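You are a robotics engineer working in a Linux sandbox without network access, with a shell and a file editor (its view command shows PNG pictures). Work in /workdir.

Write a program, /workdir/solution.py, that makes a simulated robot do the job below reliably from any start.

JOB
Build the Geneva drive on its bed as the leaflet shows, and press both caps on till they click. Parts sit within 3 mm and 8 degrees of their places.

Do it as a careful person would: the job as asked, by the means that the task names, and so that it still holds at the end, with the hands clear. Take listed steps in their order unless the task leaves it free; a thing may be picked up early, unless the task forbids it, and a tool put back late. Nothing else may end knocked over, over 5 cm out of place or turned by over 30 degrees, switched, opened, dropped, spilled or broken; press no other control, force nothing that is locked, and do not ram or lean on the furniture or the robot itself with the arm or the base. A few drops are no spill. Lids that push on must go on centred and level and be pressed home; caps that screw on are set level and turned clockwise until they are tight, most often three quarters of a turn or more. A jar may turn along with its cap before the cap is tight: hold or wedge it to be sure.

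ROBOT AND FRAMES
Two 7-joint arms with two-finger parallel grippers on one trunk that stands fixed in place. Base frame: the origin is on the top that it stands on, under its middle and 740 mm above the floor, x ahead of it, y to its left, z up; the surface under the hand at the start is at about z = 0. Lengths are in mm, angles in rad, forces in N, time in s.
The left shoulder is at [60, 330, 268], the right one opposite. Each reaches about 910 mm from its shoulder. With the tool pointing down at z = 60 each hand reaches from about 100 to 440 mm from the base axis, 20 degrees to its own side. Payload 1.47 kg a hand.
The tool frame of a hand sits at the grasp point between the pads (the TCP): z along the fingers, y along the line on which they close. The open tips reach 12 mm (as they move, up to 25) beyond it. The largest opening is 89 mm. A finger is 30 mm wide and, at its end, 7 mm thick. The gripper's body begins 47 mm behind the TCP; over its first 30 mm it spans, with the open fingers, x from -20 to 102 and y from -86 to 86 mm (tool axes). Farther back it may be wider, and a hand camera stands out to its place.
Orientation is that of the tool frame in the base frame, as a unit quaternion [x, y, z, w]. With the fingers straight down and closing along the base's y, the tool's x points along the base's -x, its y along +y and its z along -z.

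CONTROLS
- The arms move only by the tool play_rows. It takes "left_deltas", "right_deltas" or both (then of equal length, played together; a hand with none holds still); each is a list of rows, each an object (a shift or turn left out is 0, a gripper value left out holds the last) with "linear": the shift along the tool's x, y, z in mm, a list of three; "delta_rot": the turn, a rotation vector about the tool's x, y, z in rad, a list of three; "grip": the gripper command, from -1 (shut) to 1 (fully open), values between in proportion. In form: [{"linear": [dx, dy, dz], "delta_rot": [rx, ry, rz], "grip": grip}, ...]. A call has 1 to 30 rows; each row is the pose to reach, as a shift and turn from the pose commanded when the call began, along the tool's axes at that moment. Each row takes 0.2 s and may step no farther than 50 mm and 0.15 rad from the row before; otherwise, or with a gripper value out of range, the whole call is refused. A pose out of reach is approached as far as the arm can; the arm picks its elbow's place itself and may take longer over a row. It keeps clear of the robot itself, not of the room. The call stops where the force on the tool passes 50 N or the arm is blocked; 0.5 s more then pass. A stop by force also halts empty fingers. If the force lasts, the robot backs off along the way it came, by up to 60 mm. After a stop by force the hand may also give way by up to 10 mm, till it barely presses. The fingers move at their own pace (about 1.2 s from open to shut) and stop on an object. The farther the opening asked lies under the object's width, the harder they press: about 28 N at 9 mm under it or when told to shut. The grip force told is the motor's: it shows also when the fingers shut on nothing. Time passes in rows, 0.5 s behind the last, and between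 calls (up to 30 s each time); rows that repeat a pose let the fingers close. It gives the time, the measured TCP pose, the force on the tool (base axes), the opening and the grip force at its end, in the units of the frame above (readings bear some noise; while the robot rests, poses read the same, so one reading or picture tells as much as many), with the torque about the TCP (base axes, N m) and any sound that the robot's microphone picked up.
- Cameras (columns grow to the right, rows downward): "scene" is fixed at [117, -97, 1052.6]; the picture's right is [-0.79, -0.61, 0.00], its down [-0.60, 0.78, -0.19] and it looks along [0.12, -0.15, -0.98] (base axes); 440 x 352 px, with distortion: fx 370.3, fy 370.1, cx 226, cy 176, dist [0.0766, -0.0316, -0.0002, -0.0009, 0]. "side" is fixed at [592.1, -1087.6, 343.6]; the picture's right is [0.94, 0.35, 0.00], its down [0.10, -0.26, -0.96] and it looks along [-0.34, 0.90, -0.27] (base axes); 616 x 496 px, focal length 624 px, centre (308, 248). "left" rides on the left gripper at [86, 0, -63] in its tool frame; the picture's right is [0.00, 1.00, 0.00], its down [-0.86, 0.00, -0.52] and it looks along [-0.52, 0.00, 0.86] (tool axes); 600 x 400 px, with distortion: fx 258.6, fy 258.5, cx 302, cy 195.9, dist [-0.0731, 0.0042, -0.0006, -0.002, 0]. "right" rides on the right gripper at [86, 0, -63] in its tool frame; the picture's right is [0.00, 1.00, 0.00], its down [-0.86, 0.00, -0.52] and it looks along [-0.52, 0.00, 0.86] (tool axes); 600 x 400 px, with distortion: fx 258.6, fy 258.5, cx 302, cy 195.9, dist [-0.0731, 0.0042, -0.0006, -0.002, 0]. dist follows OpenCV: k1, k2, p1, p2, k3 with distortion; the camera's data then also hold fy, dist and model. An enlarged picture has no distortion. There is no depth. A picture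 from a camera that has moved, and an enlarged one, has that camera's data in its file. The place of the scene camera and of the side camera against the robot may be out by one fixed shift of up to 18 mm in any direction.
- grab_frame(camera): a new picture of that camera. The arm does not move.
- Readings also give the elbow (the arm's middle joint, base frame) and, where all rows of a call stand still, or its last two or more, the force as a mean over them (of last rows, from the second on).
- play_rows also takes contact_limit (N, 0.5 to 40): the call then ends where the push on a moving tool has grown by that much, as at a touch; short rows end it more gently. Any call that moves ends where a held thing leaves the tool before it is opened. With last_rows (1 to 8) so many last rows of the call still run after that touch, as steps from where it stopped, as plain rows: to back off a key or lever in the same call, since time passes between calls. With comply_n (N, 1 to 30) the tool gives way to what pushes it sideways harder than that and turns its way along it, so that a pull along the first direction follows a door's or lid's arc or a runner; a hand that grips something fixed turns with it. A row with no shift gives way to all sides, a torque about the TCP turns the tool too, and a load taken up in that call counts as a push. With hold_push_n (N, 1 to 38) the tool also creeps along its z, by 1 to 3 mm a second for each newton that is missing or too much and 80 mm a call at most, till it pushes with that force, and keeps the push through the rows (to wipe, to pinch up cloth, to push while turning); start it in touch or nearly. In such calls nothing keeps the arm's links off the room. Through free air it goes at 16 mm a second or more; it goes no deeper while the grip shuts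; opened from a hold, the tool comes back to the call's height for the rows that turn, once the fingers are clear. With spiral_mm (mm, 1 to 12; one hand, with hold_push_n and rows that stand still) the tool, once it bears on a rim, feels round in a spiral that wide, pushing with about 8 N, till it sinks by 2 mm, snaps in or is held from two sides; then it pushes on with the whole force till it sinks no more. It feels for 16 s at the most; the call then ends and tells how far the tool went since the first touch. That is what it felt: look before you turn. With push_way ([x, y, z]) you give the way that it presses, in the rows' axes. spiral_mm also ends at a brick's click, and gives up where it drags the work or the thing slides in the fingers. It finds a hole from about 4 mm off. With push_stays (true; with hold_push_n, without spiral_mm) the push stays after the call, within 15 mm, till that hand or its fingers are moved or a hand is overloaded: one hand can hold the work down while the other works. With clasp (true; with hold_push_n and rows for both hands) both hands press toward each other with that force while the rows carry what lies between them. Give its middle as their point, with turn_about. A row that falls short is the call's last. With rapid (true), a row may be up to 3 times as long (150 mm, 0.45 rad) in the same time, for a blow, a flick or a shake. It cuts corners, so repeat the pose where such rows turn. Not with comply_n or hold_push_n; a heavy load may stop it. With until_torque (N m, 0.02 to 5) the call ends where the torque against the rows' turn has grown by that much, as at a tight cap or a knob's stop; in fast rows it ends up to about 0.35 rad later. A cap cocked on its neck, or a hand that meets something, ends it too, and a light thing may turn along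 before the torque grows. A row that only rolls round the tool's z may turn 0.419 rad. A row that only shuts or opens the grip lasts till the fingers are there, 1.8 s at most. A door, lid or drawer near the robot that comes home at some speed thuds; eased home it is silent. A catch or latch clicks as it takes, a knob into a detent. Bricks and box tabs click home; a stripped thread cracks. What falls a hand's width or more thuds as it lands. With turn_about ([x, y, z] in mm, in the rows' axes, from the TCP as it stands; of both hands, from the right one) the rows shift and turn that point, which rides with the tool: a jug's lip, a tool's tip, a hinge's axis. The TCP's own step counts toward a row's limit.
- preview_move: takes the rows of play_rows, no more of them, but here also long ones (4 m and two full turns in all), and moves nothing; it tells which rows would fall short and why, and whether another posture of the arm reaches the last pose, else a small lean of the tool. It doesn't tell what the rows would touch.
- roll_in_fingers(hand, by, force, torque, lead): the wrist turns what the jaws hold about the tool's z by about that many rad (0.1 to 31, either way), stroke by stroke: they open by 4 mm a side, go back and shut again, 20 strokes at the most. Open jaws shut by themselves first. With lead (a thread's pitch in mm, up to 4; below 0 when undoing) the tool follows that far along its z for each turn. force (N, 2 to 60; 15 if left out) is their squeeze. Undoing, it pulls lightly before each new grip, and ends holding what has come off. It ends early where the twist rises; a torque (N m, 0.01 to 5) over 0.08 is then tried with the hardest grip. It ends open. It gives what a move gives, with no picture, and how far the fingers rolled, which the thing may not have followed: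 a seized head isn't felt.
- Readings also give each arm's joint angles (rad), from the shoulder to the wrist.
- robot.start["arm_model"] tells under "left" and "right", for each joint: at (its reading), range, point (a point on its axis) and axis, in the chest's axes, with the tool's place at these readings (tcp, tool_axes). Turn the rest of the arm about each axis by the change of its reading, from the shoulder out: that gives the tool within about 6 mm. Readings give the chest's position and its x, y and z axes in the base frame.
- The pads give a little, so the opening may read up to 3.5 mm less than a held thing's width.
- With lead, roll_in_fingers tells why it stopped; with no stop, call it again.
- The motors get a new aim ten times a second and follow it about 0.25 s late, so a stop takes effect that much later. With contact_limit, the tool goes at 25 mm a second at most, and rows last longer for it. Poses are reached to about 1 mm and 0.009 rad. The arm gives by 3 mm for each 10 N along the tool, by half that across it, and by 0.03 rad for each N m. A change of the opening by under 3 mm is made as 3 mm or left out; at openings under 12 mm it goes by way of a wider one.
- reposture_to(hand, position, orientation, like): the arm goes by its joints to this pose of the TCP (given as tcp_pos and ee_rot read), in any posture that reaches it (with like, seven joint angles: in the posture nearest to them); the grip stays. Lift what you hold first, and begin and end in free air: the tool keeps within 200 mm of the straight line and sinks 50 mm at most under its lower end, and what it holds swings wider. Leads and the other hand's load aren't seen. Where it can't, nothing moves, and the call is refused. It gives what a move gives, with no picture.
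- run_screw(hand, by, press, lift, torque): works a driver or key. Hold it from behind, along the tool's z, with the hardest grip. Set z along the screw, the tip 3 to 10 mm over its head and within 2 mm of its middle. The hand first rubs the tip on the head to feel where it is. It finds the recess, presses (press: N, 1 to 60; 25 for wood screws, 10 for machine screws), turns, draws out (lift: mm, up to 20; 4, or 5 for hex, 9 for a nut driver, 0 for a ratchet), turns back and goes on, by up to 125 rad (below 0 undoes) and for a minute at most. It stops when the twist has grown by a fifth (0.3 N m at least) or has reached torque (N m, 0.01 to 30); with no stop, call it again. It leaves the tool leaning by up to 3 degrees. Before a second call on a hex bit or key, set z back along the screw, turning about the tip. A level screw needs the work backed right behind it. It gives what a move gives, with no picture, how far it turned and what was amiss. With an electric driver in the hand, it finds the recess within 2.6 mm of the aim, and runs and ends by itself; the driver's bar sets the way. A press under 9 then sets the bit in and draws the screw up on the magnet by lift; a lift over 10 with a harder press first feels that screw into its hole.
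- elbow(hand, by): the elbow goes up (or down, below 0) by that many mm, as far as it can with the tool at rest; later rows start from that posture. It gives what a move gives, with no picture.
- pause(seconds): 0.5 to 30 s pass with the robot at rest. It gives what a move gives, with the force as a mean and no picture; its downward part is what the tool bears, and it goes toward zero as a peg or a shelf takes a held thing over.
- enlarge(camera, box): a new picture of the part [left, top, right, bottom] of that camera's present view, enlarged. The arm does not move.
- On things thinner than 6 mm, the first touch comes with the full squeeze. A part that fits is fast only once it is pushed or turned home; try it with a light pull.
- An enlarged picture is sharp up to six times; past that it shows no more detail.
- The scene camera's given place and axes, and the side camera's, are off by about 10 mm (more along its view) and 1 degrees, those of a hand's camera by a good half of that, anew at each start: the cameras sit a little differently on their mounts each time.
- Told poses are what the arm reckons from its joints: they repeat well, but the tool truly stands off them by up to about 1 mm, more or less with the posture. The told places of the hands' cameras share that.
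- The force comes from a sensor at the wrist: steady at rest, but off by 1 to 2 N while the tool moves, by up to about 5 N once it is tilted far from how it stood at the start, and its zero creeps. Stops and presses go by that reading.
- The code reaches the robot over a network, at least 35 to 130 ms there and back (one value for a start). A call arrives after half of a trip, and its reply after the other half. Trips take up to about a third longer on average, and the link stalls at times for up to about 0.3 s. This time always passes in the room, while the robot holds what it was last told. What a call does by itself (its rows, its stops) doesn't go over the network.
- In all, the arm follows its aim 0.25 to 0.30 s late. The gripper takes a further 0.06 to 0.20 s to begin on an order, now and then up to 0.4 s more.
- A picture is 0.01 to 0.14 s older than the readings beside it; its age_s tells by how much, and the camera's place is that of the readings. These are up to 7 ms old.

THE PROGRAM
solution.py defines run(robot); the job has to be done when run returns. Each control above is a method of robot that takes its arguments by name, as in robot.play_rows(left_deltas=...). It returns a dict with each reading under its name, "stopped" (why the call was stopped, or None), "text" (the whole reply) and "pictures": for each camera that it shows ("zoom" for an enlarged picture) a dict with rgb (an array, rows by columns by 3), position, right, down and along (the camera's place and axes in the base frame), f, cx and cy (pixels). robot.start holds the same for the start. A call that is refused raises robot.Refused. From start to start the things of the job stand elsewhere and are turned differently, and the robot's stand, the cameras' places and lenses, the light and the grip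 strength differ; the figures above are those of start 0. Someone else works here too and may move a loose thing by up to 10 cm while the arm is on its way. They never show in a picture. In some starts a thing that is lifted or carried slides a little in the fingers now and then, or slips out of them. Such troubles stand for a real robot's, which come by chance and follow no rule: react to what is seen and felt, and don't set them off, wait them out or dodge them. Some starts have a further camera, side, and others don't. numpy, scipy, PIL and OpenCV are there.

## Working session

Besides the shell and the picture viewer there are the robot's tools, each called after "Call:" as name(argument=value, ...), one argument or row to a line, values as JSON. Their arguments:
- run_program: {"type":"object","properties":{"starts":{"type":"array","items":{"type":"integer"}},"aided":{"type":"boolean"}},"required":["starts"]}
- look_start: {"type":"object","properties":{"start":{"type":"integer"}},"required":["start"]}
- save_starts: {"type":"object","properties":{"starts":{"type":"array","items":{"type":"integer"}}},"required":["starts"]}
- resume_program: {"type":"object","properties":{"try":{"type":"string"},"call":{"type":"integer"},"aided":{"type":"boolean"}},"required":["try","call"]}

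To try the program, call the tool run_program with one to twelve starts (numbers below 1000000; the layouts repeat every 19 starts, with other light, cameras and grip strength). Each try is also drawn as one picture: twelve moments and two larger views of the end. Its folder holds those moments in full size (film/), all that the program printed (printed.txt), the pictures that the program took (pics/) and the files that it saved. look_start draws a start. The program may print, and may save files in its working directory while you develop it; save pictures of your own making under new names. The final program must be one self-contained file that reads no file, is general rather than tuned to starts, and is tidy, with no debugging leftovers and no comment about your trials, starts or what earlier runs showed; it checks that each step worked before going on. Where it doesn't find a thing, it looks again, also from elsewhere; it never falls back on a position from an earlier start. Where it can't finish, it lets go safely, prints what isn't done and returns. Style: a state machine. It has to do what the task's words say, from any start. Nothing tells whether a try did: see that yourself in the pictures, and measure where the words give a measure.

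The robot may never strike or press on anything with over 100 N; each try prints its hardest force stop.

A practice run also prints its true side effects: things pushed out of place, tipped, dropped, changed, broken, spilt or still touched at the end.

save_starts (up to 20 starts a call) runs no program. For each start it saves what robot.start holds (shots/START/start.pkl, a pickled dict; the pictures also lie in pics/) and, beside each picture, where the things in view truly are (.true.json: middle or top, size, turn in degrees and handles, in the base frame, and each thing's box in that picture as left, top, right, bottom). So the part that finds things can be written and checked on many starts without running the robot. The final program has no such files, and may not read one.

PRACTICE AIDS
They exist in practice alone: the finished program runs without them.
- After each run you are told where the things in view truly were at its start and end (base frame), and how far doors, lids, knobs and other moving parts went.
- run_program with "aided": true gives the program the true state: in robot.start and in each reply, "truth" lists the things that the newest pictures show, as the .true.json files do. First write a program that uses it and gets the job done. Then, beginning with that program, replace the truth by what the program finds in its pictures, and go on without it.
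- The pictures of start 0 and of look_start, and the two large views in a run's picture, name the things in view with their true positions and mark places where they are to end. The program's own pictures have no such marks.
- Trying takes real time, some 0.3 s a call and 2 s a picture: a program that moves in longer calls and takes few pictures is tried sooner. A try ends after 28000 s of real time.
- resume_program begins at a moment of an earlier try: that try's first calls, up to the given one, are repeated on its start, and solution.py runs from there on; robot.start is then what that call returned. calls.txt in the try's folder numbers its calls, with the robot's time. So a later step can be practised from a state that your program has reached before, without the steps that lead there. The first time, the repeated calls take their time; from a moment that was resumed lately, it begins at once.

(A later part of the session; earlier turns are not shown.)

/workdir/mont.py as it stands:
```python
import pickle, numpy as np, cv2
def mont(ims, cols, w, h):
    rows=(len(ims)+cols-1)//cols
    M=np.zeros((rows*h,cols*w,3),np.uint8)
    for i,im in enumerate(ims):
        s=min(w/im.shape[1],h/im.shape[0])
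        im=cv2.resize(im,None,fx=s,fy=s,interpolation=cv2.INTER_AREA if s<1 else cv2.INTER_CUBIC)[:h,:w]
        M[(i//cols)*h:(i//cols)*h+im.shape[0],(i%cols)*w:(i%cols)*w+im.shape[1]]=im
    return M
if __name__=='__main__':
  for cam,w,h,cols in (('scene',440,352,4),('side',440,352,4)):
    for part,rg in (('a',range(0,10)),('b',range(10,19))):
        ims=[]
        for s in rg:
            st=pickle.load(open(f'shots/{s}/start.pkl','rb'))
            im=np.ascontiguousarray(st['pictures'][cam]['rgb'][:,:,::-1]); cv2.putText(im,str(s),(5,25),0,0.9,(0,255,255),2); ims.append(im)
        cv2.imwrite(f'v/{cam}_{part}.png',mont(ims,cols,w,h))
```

```bash
cd /workdir; cat build.sh; wc -l src/*.py dev/*.py; cat src/00_head.py src/10_shapes.py src/15_parts.py
```

```text
#!/bin/sh
cd /workdir; cat src/*.py > solution.py; cp solution.py sol.py
   13 src/00_head.py
  180 src/10_shapes.py
   43 src/15_parts.py
   60 src/20_vision.py
   86 src/22_fit.py
  102 src/30_arm.py
   57 dev/dims.py
   10 dev/g1.py
   24 dev/g2.py
   62 dev/kin0.py
   18 dev/util.py
  655 total
"""Builds the Geneva drive on its bed."""

from functools import cache, cached_property

import cv2
import numpy as np
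from numpy.linalg import inv, norm
from scipy.spatial.distance import cdist
from scipy.spatial.transform import Rotation

TAU = 2 * np.pi


# ------------------------------------------------------------------ poses


def frame(position, rotation=np.eye(3)):
    pose = np.eye(4)
    pose[:3, :3], pose[:3, 3] = rotation, position
    return pose


def spin(vector):
    return cv2.Rodrigues(np.asarray(vector, float))[0]


def rotvec(rotation):
    return Rotation.from_matrix(rotation[:3, :3]).as_rotvec()


def flat(x=0.0, y=0.0, z=0.0, yaw=0.0):
    return frame((x, y, z), spin((0, 0, yaw)))


def apply(pose, points):
    return np.asarray(points, float) @ pose[:3, :3].T + pose[:3, 3]


def shifted(pose, by):
    return frame(pose[:3, 3] + by, pose[:3, :3])


def yaw_of(pose):
    return np.arctan2(pose[1, 0], pose[0, 0])


def wrap(angle, period=TAU):
    return (angle + period / 2) % period - period / 2


def unit(vectors):
    return vectors / np.maximum(norm(vectors, axis=-1, keepdims=True), 1e-9)


def pointing_down(yaw, tilt=0.0):
    """Tool axes with the camera's side toward yaw; tilt swings the fingers toward that side."""
    return spin((0, 0, yaw)) @ np.diag([1.0, -1.0, -1.0]) @ spin((0, tilt, 0))


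# ------------------------------------------------------------------ shapes


def arc(x, y, radius, start, end, step=0.13):
    angles = np.linspace(start, end, int(abs(end - start) / step) + 2)
    return np.c_[x + radius * np.cos(angles), y + radius * np.sin(angles)]


def circle(radius, x=0.0, y=0.0):
    return arc(x, y, radius, 0, TAU, min(0.2, 0.5 / radius ** 0.5))[:-1]


def hexagon(flats):
    angles = np.arange(6) * TAU / 6 + TAU / 12
    return flats / 3 ** 0.5 * np.c_[np.cos(angles), np.sin(angles)]


def rectangle(length, width, x=0.0, y=0.0, corner=0.0):
    signs = np.array([(1, 1), (-1, 1), (-1, -1), (1, -1)])
    centres = signs * (length / 2 - corner, width / 2 - corner) + (x, y)
    if not corner:
        return centres
    return np.vstack([arc(*c, corner, k * TAU / 4, (k + 1) * TAU / 4, 0.3) for k, c in enumerate(centres)])


def offset(polygon, distance):
    """A counter-clockwise polygon grown by distance."""
    along = unit(np.roll(polygon, -1, 0) - polygon)
    after = np.c_[along[:, 1], -along[:, 0]]
    before = np.roll(after, 1, 0)
    return polygon + distance * (after + before) / (1 + (after * before).sum(1, keepdims=True))


class Prism:
    """An outline drawn up from z0 to z1, with a bevelled top and perhaps a bevelled hole."""

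    def __init__(self, outline, z0, z1, bevel=0.0, hole=None, hole_bevel=0.0):
        self.outline, self.z0, self.z1 = np.asarray(outline, float), z0, z1
        self.walls = [(self.outline, bevel, z0)] + ([] if hole is None else [(hole[::-1], hole_bevel, 0)])
        self.low = np.r_[self.outline.min(0) - 1, z0]
        self.high = np.r_[self.outline.max(0) + 1, z1]
        self.cell = max(0.1, (self.high - self.low)[:2].max() / 600)

    @cached_property
    def ceiling(self):
        """A map of the height of the top."""
        solid = np.zeros(np.ceil((self.high - self.low)[1::-1] / self.cell).astype(int) + 1, np.uint8)
        heights = np.full(solid.shape, self.z1, np.float32)
        for k, (wall, size, _) in enumerate(self.walls):
            solid[:] = k
            cv2.fillPoly(solid, [np.round((wall - self.low[:2]) / self.cell * 16).astype(np.int32)], 1 - k, shift=4)
            depth = (cv2.distanceTransform(solid, cv2.DIST_L2, 5) - 1.5) * self.cell
            heights = np.minimum(heights, np.where(depth > 0.1, self.z1 - size + depth, -np.inf))
        return heights

    def contains(self, points):
        cells = np.round((points[..., :2] - self.low[:2]) / self.cell).astype(int)
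        columns = np.clip(cells[..., 0], 0, self.ceiling.shape[1] - 1)
        rows = np.clip(cells[..., 1], 0, self.ceiling.shape[0] - 1)
        return (points[..., 2] > self.z0) & (points[..., 2] < self.ceiling[rows, columns] - 0.15)

    def top_points(self, gap):
        grid = np.mgrid[self.low[0] + gap / 2:self.high[0]:gap, self.low[1] + gap / 2:self.high[1]:gap].reshape(2, -1).T
        points = np.c_[grid, np.full(len(grid), self.z1)]
        return points[self.contains(points - (0, 0, 0.2))]

    def hides(self, points, eye):
        rays = eye - points
        rays[np.abs(rays) < 1e-9] = 1e-9
        first, second = (self.low - points) / rays, (self.high - points) / rays
        enter = np.maximum(np.minimum(first, second).max(1), 0)
        leave = np.minimum(np.maximum(first, second).min(1), 1)
        hit = enter < leave
        steps = enter[hit, None] + (leave - enter)[hit, None] * np.linspace(0.02, 0.98, 16)
        hit[hit] = self.contains(points[hit, None] + steps[..., None] * rays[hit, None]).any(1)
        return hit

    def edges(self, eye):
        """End points of the creases and outlines that face the eye."""
        found = []
        for wall, bevel, foot in self.walls:
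            along = unit(np.roll(wall, -1, 0) - wall)
            ahead = ((eye[:2] - wall) * np.c_[along[:, 1], -along[:, 0]]).sum(1)
            side, top = ahead > 0, np.full(len(wall), eye[2] > self.z1)
            slope = ahead + eye[2] - self.z1 + bevel > 0
            rings = [(wall, foot, side), (wall, self.z1 - bevel, side | (slope if bevel else top))]
            if bevel:
                rings.append((offset(wall, -bevel), self.z1, slope | top))
            for ring, z, seen in rings:
                points = np.c_[ring, np.full(len(ring), z)]
                found.append(np.stack([points, np.roll(points, -1, 0)], 1)[seen])
            sharp = (along * np.roll(along, 1, 0)).sum(1) < 0.85
            corners = wall[(side != np.roll(side, 1)) | (side & sharp)]
            found.append(np.stack([np.c_[corners, np.full(len(corners), z)] for z in (foot, self.z1 - bevel)], 1))
        return np.concatenate(found)


class Shape:
    """A rigid thing made of prisms; its frame lies at its foot, on the axis of its bore or stem."""

    def __init__(self, *prisms):
        self.prisms = prisms
        self.corners = np.vstack([np.c_[p.outline, np.full(len(p.outline), z)] for p in prisms for z in (p.z0, p.z1)])
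        self.middle = (self.corners.min(0) + self.corners.max(0)) / 2
        self.radius = norm(self.corners - self.middle, axis=1).max()
        low, high = np.array([(p.low + (1, 1, 0), p.high - (1, 1, 0)) for p in prisms]).transpose(1, 0, 2)
        self.boxes = (low + high) / 2, (high - low) / 2

    @cached_property
    def cloud(self):
        """Points all over the surface, for keeping clear of it."""
        gap = max(3.0, self.radius / 16)
        points = []
        for prism in self.prisms:
            rim = np.vstack([np.linspace(a, b, int(norm(b - a) / gap) + 2)[:-1]
                             for a, b in zip(prism.outline, np.roll(prism.outline, -1, 0))])
            levels = np.linspace(prism.z0, prism.z1, int((prism.z1 - prism.z0) / 10) + 2)
            points += [np.c_[rim, np.full(len(rim), z)] for z in levels] + [prism.top_points(1.5 * gap)]
        return np.vstack(points)

    def hides(self, points, eye):
        return np.any([p.hides(points, eye) for p in self.prisms], axis=0)

    def edge_points(self, eye, spacing):
        """Evenly spaced points on the edges seen from the eye, with the edges' directions."""
        ends = np.concatenate([p.edges(eye) for p in self.prisms])
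        spans = ends[:, 1] - ends[:, 0]
        lengths = norm(spans, axis=1)
        run = np.cumsum(lengths)
        at = np.arange(spacing / 2, run[-1], spacing)
        index = np.searchsorted(run, at)
        points = ends[index, 1] - spans[index] * ((run[index] - at) / lengths[index])[:, None]
        seen = ~self.hides(points, eye)
        return points[seen], unit(spans[index])[seen]


def star_outline(pitch=70.0, tip=60.6, slot=6.55, root=34.4, lock=25.2):
    """Six slots, with an arc between each two that rests against the crank's lock disc."""
    lock_end = np.arccos((pitch ** 2 + lock ** 2 - tip ** 2) / (2 * pitch * lock))
    end = (tip ** 2 - slot ** 2) ** 0.5
    finger = np.vstack([[(end, -slot)], arc(root, 0, slot, -TAU / 4, -3 * TAU / 4, 0.3), [(end, slot)]])
    sector = np.vstack([arc(pitch, 0, lock, np.pi + lock_end, np.pi - lock_end), finger @ spin((0, 0, TAU / 12))[:2, :2].T])
    return np.vstack([sector @ spin((0, 0, k * TAU / 6))[:2, :2].T for k in range(6)])


def lock_outline(radius=24.5, pitch=70.0, cut=61.5):
    """The lock disc, cut away on the pin's side."""
    at_disc = np.arccos((pitch ** 2 + radius ** 2 - cut ** 2) / (2 * pitch * radius))
    at_cut = np.arcsin(radius * np.sin(at_disc) / cut)
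    return np.vstack([arc(0, 0, radius, np.pi + at_disc, 3 * np.pi - at_disc),
                      arc(-pitch, 0, cut, at_cut, -at_cut, 0.05)[1:-1]])


def collar(height):
    return Shape(Prism(circle(13), 0, height, 0.6, circle(6.25), 1.25))


def hex_end(z):
    return Prism(hexagon(20), z, z + 10, 1.25, circle(6.25), 0.4)


CRANK_POST, STAR_POST, SOCKET = -52.8, 17.2, 88.0
BED = Shape(Prism(rectangle(212, 130, corner=10), 3, 15, 1.0),
            Prism(circle(6, CRANK_POST), 15, 76, 1.8), Prism(circle(6, STAR_POST), 15, 76, 1.8),
            Prism(rectangle(24, 24, SOCKET, corner=1.5), 15, 30, 0.8, rectangle(12.6, 12.6, SOCKET), 1.4))
SHORT_COLLAR, TALL_COLLAR = collar(8), collar(17)
CRANK = Shape(Prism(circle(44), 0, 8, 0.8), Prism(lock_outline(), 8, 19, 0.8), Prism(circle(3, -35), 8, 20, 1.0),
              Prism(circle(12), 18.9, 33, 0.6), hex_end(33))
ROLLER = Shape(Prism(circle(6), 0, 10, 0.5, circle(3.2), 0.8))
STAR = Shape(Prism(star_outline(), 0, 8, 0.5), Prism(circle(14), 8, 24, 0.6), hex_end(24))
HANDLE = Shape(Prism(np.vstack([arc(0, 0, 16, -1.76, 1.76), arc(-32, 0, 10, 1.76, TAU - 1.76)]), 0, 10, 0.8,
                     hexagon(20.6), 1.25), Prism(circle(7, -32), 10, 40, 2.5))
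DIAL = Shape(Prism(circle(25), 0, 10, 0.8, hexagon(20.6), 1.25))
POINTER = Shape(Prism(rectangle(11.9, 11.9), 0, 46),
                Prism([(6, 6), (-6, 6), (-43, 1), (-43, -1), (-6, -6), (6, -6)], 46, 51, 0.5))
BLOCK = Shape(Prism(rectangle(90, 50, -20), 0, 22, 1.0))
CAP = Shape(Prism(circle(10), 0, 15, 2.0))
```

```bash
cd /workdir; cat src/20_vision.py src/22_fit.py src/30_arm.py
```

```text
# ------------------------------------------------------------------ pictures


class View:
    """A picture without distortion and the camera that took it."""

    def __init__(self, rgb, pose, f, centre):
        self.rgb, self.pose, self.f, self.centre = rgb, pose, f, np.asarray(centre, float)
        self.size = np.array(rgb.shape[1::-1])
        self.tone = cv2.GaussianBlur(np.log(rgb.astype(np.float32) + 20), (0, 0), 1.0)

    @property
    def eye(self):
        return self.pose[:3, 3]

    def project(self, points):
        local = (points - self.eye) @ self.pose[:3, :3]
        return self.centre + self.f * local[..., :2] / np.maximum(local[..., 2:], 1.0)

    def scale(self, point):
        """Pixels to the millimetre at a point."""
        return self.f / max((point - self.eye) @ self.pose[:3, 2], 1.0)

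    def on_plane(self, pixels, z):
        rays = np.c_[(np.atleast_2d(pixels) - self.centre) / self.f, np.ones(len(np.atleast_2d(pixels)))] @ self.pose[:3, :3].T
        return self.eye + rays * (self.eye[2] - z) / np.maximum(-rays[:, 2:], 1e-3)

    def shows(self, pixels, margin=2):
        return ((pixels >= margin) & (pixels < self.size - 1 - margin)).all(-1)

    def edges(self, shape, pose, spacing, others=()):
        """World points, pixels and unit image normals on the visible edges of a shape."""
        points, along = shape.edge_points(apply(inv(pose), self.eye), spacing / self.scale(apply(pose, shape.middle)))
        points, along = apply(pose, points), along @ pose[:3, :3].T
        pixels = self.project(points)
        tangent = self.project(points + 0.1 * along) - pixels
        seen = self.shows(pixels) & (norm(tangent, axis=1) > 0.02 * self.scale(pose[:3, 3]))
        for other, at in others:
            back = inv(at)
            seen[seen] = ~other.hides(apply(back, points[seen]), apply(back, self.eye))
        return points[seen], pixels[seen], unit(tangent[seen])[:, ::-1] * (1, -1)

    def contrast(self, pixels, normals, reach):
        """Edge strength, from 0 to 1, at every half pixel along the normals."""
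        steps = np.arange(-2 * reach - 1, 2 * reach + 2) / 2
        total = 0
        for aside in (-1.5, 0, 1.5):
            at = (pixels + aside * normals[:, ::-1] * (1, -1))[:, None] + steps[:, None] * normals[:, None]
            total = total + cv2.remap(self.tone, at.astype(np.float32), None, cv2.INTER_LINEAR, borderMode=cv2.BORDER_REPLICATE)
        return steps[1:-1], norm(total[:, 2:] - total[:, :-2], axis=2) / 3

    def peaks(self, pixels, normals, reach):
        """Offsets along the normals at which edges lie, and how clear each is."""
        steps, slope = self.contrast(pixels, normals, reach)
        left, middle, right = slope[:, :-2], slope[:, 1:-1], slope[:, 2:]
        peak = (middle > left) & (middle >= right)
        fine = np.where(peak, 0.25 * (left - right) / np.minimum(left + right - 2 * middle, -1e-6), 0)
        return steps[1:-1] + fine, peak * middle ** 2 / (middle ** 2 + 0.05 ** 2)


def nudged(pose, step, pivot):
    """The pose shifted by step[:3] and turned by step[3:] about the pivot."""
    turn = spin(step[3:])
    return frame(turn @ (pose[:3, 3] - pivot) + pivot + step[:3], turn @ pose[:3, :3])


def pixel_jacobian(view, points, normals, pivot):
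    """How far each edge point moves along its normal as its body shifts and turns about the pivot."""
    local = (points - view.eye) @ view.pose[:3, :3]
    push = np.c_[normals, -(normals * local[:, :2]).sum(1) / local[:, 2]] * view.f / local[:, 2:]
    push = push @ view.pose[:3, :3].T
    return np.c_[push, np.cross(points - pivot, push)]


def settle(jacobian, offsets, clarity, stiffness, drift, widths):
    """The step that lays most edge points on edges, found with an ever narrower tolerance."""
    step = np.zeros(jacobian.shape[1])
    for width in widths:
        pull = clarity * np.exp(-0.5 * ((offsets - (jacobian @ step)[:, None]) / width) ** 2)
        total = pull.sum(1) + 1e-9
        weight = total / (total + 0.3) / width ** 2
        step = np.linalg.solve(jacobian.T * weight @ jacobian + stiffness,
                               jacobian.T @ (weight * (pull * offsets).sum(1) / total) - stiffness @ drift)
    return step


def support(view, shape, pose, others=()):
    """How much more of the shape's edges is backed by the picture than chance gives, and their number."""
    _, pixels, normals = view.edges(shape, pose, 4, others)
    if len(pixels) < 8:
        return 0.0, 0
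    offsets, clarity = view.peaks(pixels, normals, 3)
    return float((clarity * (np.abs(offsets) < 1.2)).max(1).mean()), len(pixels)


def refine(views, shape, pose, slack, others=(), reach=6):
    """Fits the pose to the edges in the views; slack is how far each of its six figures may be off."""
    stiffness = np.diag(1 / np.asarray(slack, float) ** 2)
    first = pose
    for widths in (np.geomspace(reach / 2, 1.0, 8), np.geomspace(1.5, 0.7, 6), np.full(4, 0.7)):
        pivot = apply(pose, shape.middle)
        rows = []
        for view in views:
            points, pixels, normals = view.edges(shape, pose, 4, others)
            if len(points):
                rows.append((pixel_jacobian(view, points, normals, pivot), *view.peaks(pixels, normals, reach)))
        if not rows:
            break
        drift = np.r_[pivot - apply(first, shape.middle), rotvec(pose @ inv(first))]
        pose = nudged(pose, settle(*map(np.concatenate, zip(*rows)), stiffness, drift, widths), pivot)
    return pose


def sweep(view, shape, poses, reach, others=(), size=40):
    """Slides each pose by up to reach mm across the picture; gives (score, pose) of its best place."""
    centre = apply(poses[0], shape.middle)
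    scale = view.scale(centre)
    shrink = min(1.0, size / (shape.radius * scale))
    slide = int(reach * scale * shrink) + 1
    half = slide + int(2.2 * shape.radius * scale * shrink) + 2
    origin = view.project(centre) - half / shrink
    tone = cv2.GaussianBlur(view.tone, (0, 0), 0.5 / shrink) if shrink < 0.7 else view.tone
    patch = cv2.warpAffine(tone, np.c_[np.eye(2) * shrink, -origin * shrink], (2 * half + 1,) * 2, borderMode=cv2.BORDER_REPLICATE)
    dx, dy = cv2.Sobel(patch, -1, 1, 0, scale=0.125), cv2.Sobel(patch, -1, 0, 1, scale=0.125)
    xx, xy, yy = (dx * dx).sum(2), (dx * dy).sum(2), (dy * dy).sum(2)
    maps = []
    for angle in np.arange(12) * np.pi / 12:
        c, s = np.cos(angle), np.sin(angle)
        across = c * c * xx + 2 * c * s * xy + s * s * yy
        maps.append(((across / (xx + yy + 1e-9)) ** 4 * across / (across + 0.04 ** 2)).astype(np.float32))
    found = []
    for pose in poses:
        _, pixels, normals = view.edges(shape, pose, 2.5 / shrink, others)
        cells = np.round((pixels - origin) * shrink).astype(int) - slide
        bins = np.round(np.arctan2(normals[:, 1], normals[:, 0]) / (np.pi / 12)).astype(int) % 12
        inside = ((cells >= 0) & (cells <= 2 * (half - slide))).all(1)
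        total = np.zeros((2 * slide + 1,) * 2, np.float32)
        for (u, v), k in zip(cells[inside], bins[inside]):
            total += maps[k][v:v + 2 * slide + 1, u:u + 2 * slide + 1]
        _, best, _, at = cv2.minMaxLoc(total)
        middle = apply(pose, shape.middle)
        moved = view.on_plane(view.project(middle) + (np.array(at) - slide) / shrink, middle[2])[0]
        found.append((best / max(inside.sum(), 20), shifted(pose, moved - middle)))
    return sorted(found, key=lambda item: -item[0])


# ------------------------------------------------------------------ the robot's body

WIDEST = 89.0
MAST = np.array([(0, 0, 25, 55), (0, 0, 70, 45), (45, 0, 100, 35), (0, 0, 100, 35), (-50, 0, 105, 35)]
                + [(-0.2 * (z - 100), 0, z, 25) for z in range(130, 900, 30)], float)


def tip_reach(opening):
    """How far the fingertips stand beyond the tool's centre; they swing back as the jaws open."""
    return np.interp(opening, (0, 20, 30, 40, 50, 60, 70, 80, 89), (24.5, 24.5, 24, 23, 21.7, 20, 17.8, 15, 12.2))


@cache
def hand_shape(opening):
    """The gripper in its tool frame."""
    tip, half = tip_reach(opening), opening / 2
    boxes = [(-20, 20, -60, 60, -77, -47), (-38, 38, -62, 62, -175, -77), (-62, -30, -20, 20, -120, -70),
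             (68, 102, -16, 16, -82, -47), (30, 72, -8, 8, -115, -70)]
    for side in (-1, 1):
        for width, inner, outer, z0, z1 in ((15, half, half + 7, tip - 42, tip), (10, half + 5, half + 14, tip - 50, tip - 8),
                                            (14, half + 2, half + 24, tip - 60, tip - 35), (12, half, max(half + 42, 60), -70, tip - 52)):
            boxes.append((-width, width, *sorted((side * inner, side * outer)), z0, z1))
    return Shape(*(Prism(rectangle(x1 - x0, y1 - y0, (x0 + x1) / 2, (y0 + y1) / 2), z0, z1) for x0, x1, y0, y1, z0, z1 in boxes))


def gap_to_boxes(shape, pose, balls):
    """The least distance between a shape's bounding boxes and some balls (x, y, z, radius)."""
    balls = balls[norm(balls[:, :3] - apply(pose, shape.middle), axis=1) < shape.radius + balls[:, 3] + 30]
    points = (balls[:, None, :3] - pose[:3, 3]) @ pose[:3, :3]
    beyond = np.abs(points - shape.boxes[0]) - shape.boxes[1]
    distance = norm(np.maximum(beyond, 0), axis=2) + np.minimum(beyond.max(2), 0)
    return (distance - balls[:, 3:]).min(initial=30.0)


def gap_between(first, second):
    return (cdist(first[:, :3], second[:, :3]) - first[:, 3:] - second[:, 3]).min(initial=1e3)


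class Linkage:
    """One arm's joints."""

    def __init__(self, model, chest):
        self.at = np.array(model["at"])
        self.low, self.high = np.array(model["range"]).T
        self.points, self.axes = np.array(model["point"]) + chest, unit(np.array(model["axis"]))
        self.tool = frame(np.array(model["tcp"]) + chest, Rotation.from_matrix(np.array(model["tool_axes"]).T).as_matrix())
        self.shoulder = self.points[0]
        self.column = np.array([(*self.shoulder[:2], z, 63 if z < 30 else 55) for z in range(0, 280, 30)])

    def forward(self, joints):
        pose, points, axes = np.eye(4), np.empty((7, 3)), np.empty((7, 3))
        for k, (point, axis) in enumerate(zip(self.points, self.axes)):
            points[k], axes[k] = pose[:3, :3] @ point + pose[:3, 3], pose[:3, :3] @ axis
            turn = spin(axis * (joints[k] - self.at[k]))
            pose = pose @ frame(point - turn @ point, turn)
        return pose @ self.tool, points, axes

    def solve(self, pose, joints, upright=False):
        """Joints near the given ones that reach the pose, with the elbow on top if upright; else None."""
        joints = np.array(joints, float)
        for _ in range(25):
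            tool, points, axes = self.forward(joints)
            error = np.r_[(pose[:3, 3] - tool[:3, 3]) / 300, cv2.Rodrigues(pose[:3, :3] @ tool[:3, :3].T)[0][:, 0]]
            jacobian = np.r_[np.cross(axes, tool[:3, 3] - points).T / 300, axes.T]
            if upright:
                error, jacobian = np.r_[error, -joints[2]], np.r_[jacobian, np.eye(7)[2:3]]
            if np.abs(error).max() < 1e-3:
                return joints if ((joints > self.low + 0.12) & (joints < self.high - 0.12)).all() else None
            step = jacobian.T @ np.linalg.solve(jacobian @ jacobian.T + 1e-4 * np.eye(len(error)), error)
            joints += step * min(1.0, 0.5 / np.abs(step).max())
        return None

    def polar(self, pose):
        """A tool pose as bearing and distance from the shoulder, height, yaw against the bearing, and lean."""
        east, north, _ = pose[:3, 3] - self.shoulder
        bearing = np.arctan2(north, east)
        yaw = np.arctan2(pose[0, 1], -pose[1, 1])
        return np.r_[bearing, np.hypot(east, north), pose[2, 3], wrap(yaw - bearing), rotvec(pointing_down(yaw).T @ pose[:3, :3])]

    def from_polar(self, polar):
        bearing, distance, z, yaw = polar[:4]
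        position = self.shoulder + distance * np.array([np.cos(bearing), np.sin(bearing), 0])
        return frame((*position[:2], z), pointing_down(yaw + bearing) @ spin(polar[4:]))

    def posture(self, pose):
        """The joints for a pose with the elbow on top, or None."""
        bearing, distance, _, yaw = self.polar(pose)[:4]
        sense = np.sign(self.axes[0, 2])
        seed = (sense * bearing, (distance - 400) / 260, 0, 1.9 - (distance - 450) / 270, 0, 1.0, -sense * yaw)
        return self.solve(pose, seed, upright=True)

    def balls(self, joints):
        """Balls that cover the upper arm, the forearm and the wrist, in that order."""
        tool, points, axes = self.forward(joints)
        along = unit(points[4] - points[3]) @ axes[4] * axes[4]
        runs = [(points[1] + side * axes[1], points[3] + side * axes[3], 52) for side in (-50, 50)]
        runs += [(points[3] + side * axes[3], points[4] - 230 * unit(along) + side * axes[3], 48) for side in (-50, 50)]
        runs += [(points[4] - 230 * unit(along) + side * axes[3], points[4] + side * axes[5], 42) for side in (-40, 40)]
        runs += [(points[5], apply(tool, (0, 0, -255)), 48), (apply(tool, (0, 0, -255)), apply(tool, (0, 0, -165)), 46)]
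        return np.vstack([np.c_[np.linspace(a, b, 6), np.full(6, radius)] for a, b, radius in runs])
```

```bash
cd /workdir; cat dev/util.py dev/kin0.py dev/g2.py; ls runs shots v
```

```text
import sys; sys.path.insert(0,'/workdir')
import pickle, cv2, numpy as np, time
from sol import *
from mont import mont
np.set_printoptions(precision=2, suppress=True, linewidth=200)
def mkview(z):
    U,_,Vt=np.linalg.svd(np.array([z['right'],z['down'],z['along']]).T)
    return View(z['rgb'],frame(z['position'],U@Vt),z['f'],(z['cx'],z['cy']))
def draw(v,items,k=1,others=()):
    im=cv2.resize(np.ascontiguousarray(v.rgb[:,:,::-1]),None,fx=k,fy=k,interpolation=cv2.INTER_CUBIC)
    for sh,pose in items:
        _,px,_=v.edges(sh,pose,4,[o for o in list(items)+list(others) if o[1] is not pose])
        for p in px: cv2.circle(im,tuple(np.round(((p+.5)*k-.5)*16).astype(int)),12,(0,255,0) if sh is not BED else (255,0,255),-1,cv2.LINE_AA,4)
    return im
SH={'drive bed':BED,'short collar':SHORT_COLLAR,'tall collar':TALL_COLLAR,'crank wheel':CRANK,'pin roller':ROLLER,'star wheel':STAR,'crank handle':HANDLE,'index dial':DIAL,'dial pointer':POINTER,'post cap':CAP,'pointer block':BLOCK}
def truepose(t,sh=None):
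    sh=sh or SH[t['name']]; p=flat(0,0,0,np.radians(t['yaw']))
    p[:3,3]=np.array(t['centre'])-p[:3,:3]@sh.middle; p[2,3]=t['foot_top_z'][0]; return p
import numpy as np, pickle, time
from scipy.spatial.transform import Rotation as Rot
def down(yaw, tilt=0.0):
    """tool x (camera side) toward yaw"""
    c,s=np.cos(yaw),np.sin(yaw)
    return np.array([[c,s,0],[s,-c,0],[0,0,-1.0]])@Rot.from_rotvec([0,tilt,0]).as_matrix()
class Kin:
    def __init__(s,m,chest):
        s.at=np.array(m['at']); s.lo,s.hi=np.array(m['range']).T
        s.p=np.array(m['point'])+chest; s.a=np.array(m['axis']); s.a/=np.linalg.norm(s.a,axis=1)[:,None]
        s.t=np.array(m['tcp'])+chest; s.R=np.array(m['tool_axes']).T
    def fk(s,q):
        R=np.eye(3); t=np.zeros(3); P=[];A=[]
        for i in range(7):
            P.append(R@s.p[i]+t); A.append(R@s.a[i])
            r=Rot.from_rotvec(s.a[i]*(q[i]-s.at[i])).as_matrix()
            t=R@(s.p[i]-r@s.p[i])+t; R=R@r
        return R@s.t+t,R@s.R,np.array(P),np.array(A)
    def ik(s,p,R,q,flat=True):
        q=np.array(q,float)
        for _ in range(100):
            t,Rq,P,A=s.fk(q)
            e=np.r_[(p-t)/300,Rot.from_matrix(R@Rq.T).as_rotvec()]
            J=np.r_[np.cross(A,t-P).T/300,A.T]
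            if flat: J=np.r_[J,[[0,0,1,0,0,0,0]]]; e=np.r_[e,-q[2]]
            if np.abs(e).max()<1e-4: return q
            d=J.T@np.linalg.solve(J@J.T+1e-4*np.eye(len(e)),e)
            q+=d*min(1,0.4/np.abs(d).max())
            q=(q+np.pi)%(2*np.pi)-np.pi
        return None
class Dev:
    def __init__(s,robot):
        s.r=robot; s.st=dict(robot.start); s.pics=[]
        if 'arm_model' in s.st: s.k={h:Kin(robot.start['arm_model'][h],np.array([0,0,268.])) for h in ('left','right')}
    def pose(s,h): return np.array(s.st[h+'_tcp_pos']),Rot.from_quat(s.st[h+'_ee_rot']).as_matrix()
    def jump(s,h,p,R):
        k=s.k[h]; best=None
        for q1 in np.arange(-3,3.1,1):
            q=k.ik(np.array(p,float),R,[q1,0,0,1.8,0,1.3,0])
            if q is not None and (q>k.lo).all() and (q<k.hi).all() and abs(q[4])<1 and q[5]>0 and q[3]>0.3 and abs(q[0])<2.6 and q[1]>-1.3: best=q;break
        r=s.r.reposture_to(hand=h,position=[float(v) for v in p],orientation=Rot.from_matrix(R).as_quat().tolist(),**({'like':best.tolist()} if best is not None else {}))
        s.st.update(r); s.cmd=getattr(s,'cmd',{}); s.cmd[h]=(np.array(p,float),R); return r
    def go(s,h,p,R=None,step=40,grip=None,hold=0,**kw):
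        s.cmd=getattr(s,'cmd',{})
        p0,R0=s.cmd.get(h) or s.pose(h)
        if R is None: R=R0
        d=R0.T@(np.array(p)-p0); w=Rot.from_matrix(R0.T@R).as_rotvec()
        n=int(max(1,np.ceil(np.linalg.norm(d)/step),np.ceil(np.linalg.norm(w)/0.14)))
        rows=[{'linear':(d*min(i,n)/n).tolist(),'delta_rot':(w*min(i,n)/n).tolist(),**({} if grip is None else {'grip':grip})} for i in range(1,n+1+hold)]
        r=s.r.play_rows(**{h+'_deltas':rows},**kw); s.st.update(r)
        s.cmd[h]=(np.array(p,float),R) if not r['stopped'] else None
        return r
    def zoom(s,h,P,rad,tag):
        c=s.st['pictures'][h] if h in ('scene','side') and h in s.st['pictures'] else s.r.start['pictures'][h]
        if h in('left','right'):
            p,R=s.pose(h); pos=p+R@[86,0,-63]; ax=(R@np.array([[0,1,0],[-.856,0,-.517],[-.517,0,.856]]).T).T
        else: pos=c['position']; ax=np.array([c['right'],c['down'],c['along']])
        d=ax@(np.array(P)-pos); u=c['cx']+c['f']*d[0]/d[2]; v=c['cy']+c['f']*d[1]/d[2]; w=c['f']*rad/d[2]
        H,W=c['rgb'].shape[:2]; r=s.r.enlarge(camera=h,box=np.clip([u-W/H*w,v-w,u+W/H*w,v+w],[0,0,20,20],[W-20,H-20,W,H]).tolist())
        z=dict(r['pictures']['zoom']); z['tag']=tag; z['cam']=h; z['truth']=r.get('truth'); z['st']={k:v for k,v in s.st.items() if k.startswith(h)}
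        s.pics.append(z); return z
    def save(s): pickle.dump(s.pics,open('pics.pkl','wb'))
from util import *
P=pickle.load(open('runs/007_start3/pics.pkl','rb')); st=pickle.load(open('shots/3/start.pkl','rb'))
L={h:Linkage(st['arm_model'][h],np.array(st['chest position'])) for h in ('left','right')}
for h in L:
    for p,yaw in (((400,-100,30),0),((400,100,300),2),((300,0,30),-2),((700,-330 if h=='right' else 330,30),1)):
        print(h,L[h].posture(frame(p,pointing_down(yaw))))
# align side camera with the bed
z=P[9]; v=mkview(z); t=[t for t in z['truth'] if t['name']=='drive bed'][0]; p=truepose(t); p[2,3]=0
q=sweep(v,BED,[p],35)[0][1]; c=apply(p,BED.middle); q=shifted(p,v.pose[:3,:2]@(v.project(apply(q,BED.middle))-v.project(c))/v.scale(c))
q=refine([mkview(z) for z in P[9:13]],BED,q,[10,10,10,.02,.02,.02],reach=8); C=p@inv(q); print(C)
ims=[]
def balls(im,v,B,col):
    for b in B: cv2.circle(im,tuple(v.project(b[:3]).astype(int)),int(b[3]*v.scale(b[:3])),col,1,cv2.LINE_AA)
for i in (41,48,49,50,40,44):
    z=P[i]; v=mkview(z); s=P[48]['st'] if i>48 else z['st']
    if z['cam']=='side':
        v.pose=C@v.pose; s=P[i-1]['st'] if i<48 else None
    if s is None: tool=frame([380,-540,50],pointing_down(1.2+np.pi/2)); o=0
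    else: tool=frame(s['right_tcp_pos'],Rotation.from_quat(s['right_ee_rot']).as_matrix()); o=round(s['right_opening'])
    im=draw(v,[(hand_shape(o),tool)])
    if i in(49,50):
        balls(im,v,MAST,(0,0,255)); balls(im,v,L['left'].column,(0,0,255)); balls(im,v,L['right'].balls(L['right'].posture(tool)),(255,0,0)); balls(im,v,L['left'].balls(L['left'].posture(frame([250,520,420],pointing_down(np.pi*.97)))),(255,0,0))
    ims.append(im)
cv2.imwrite('v/z.png',mont(ims,3,616,496))
runs:
002_start0
003_start5
004_start0
005_start18
006_start3
007_start3

shots:
0
1
10
11
12
13
14
15
16
17
18
2
3
4
5
6
7
8
9

v:
d_bedd.png
d_capp.png
d_collars.png
d_collart.png
d_diali.png
d_handlec.png
d_pointerd.png
d_rollerp.png
d_wheelc.png
d_wheels.png
scene_a.png
scene_b.png
side_a.png
side_b.png
z.png
z2.png
```

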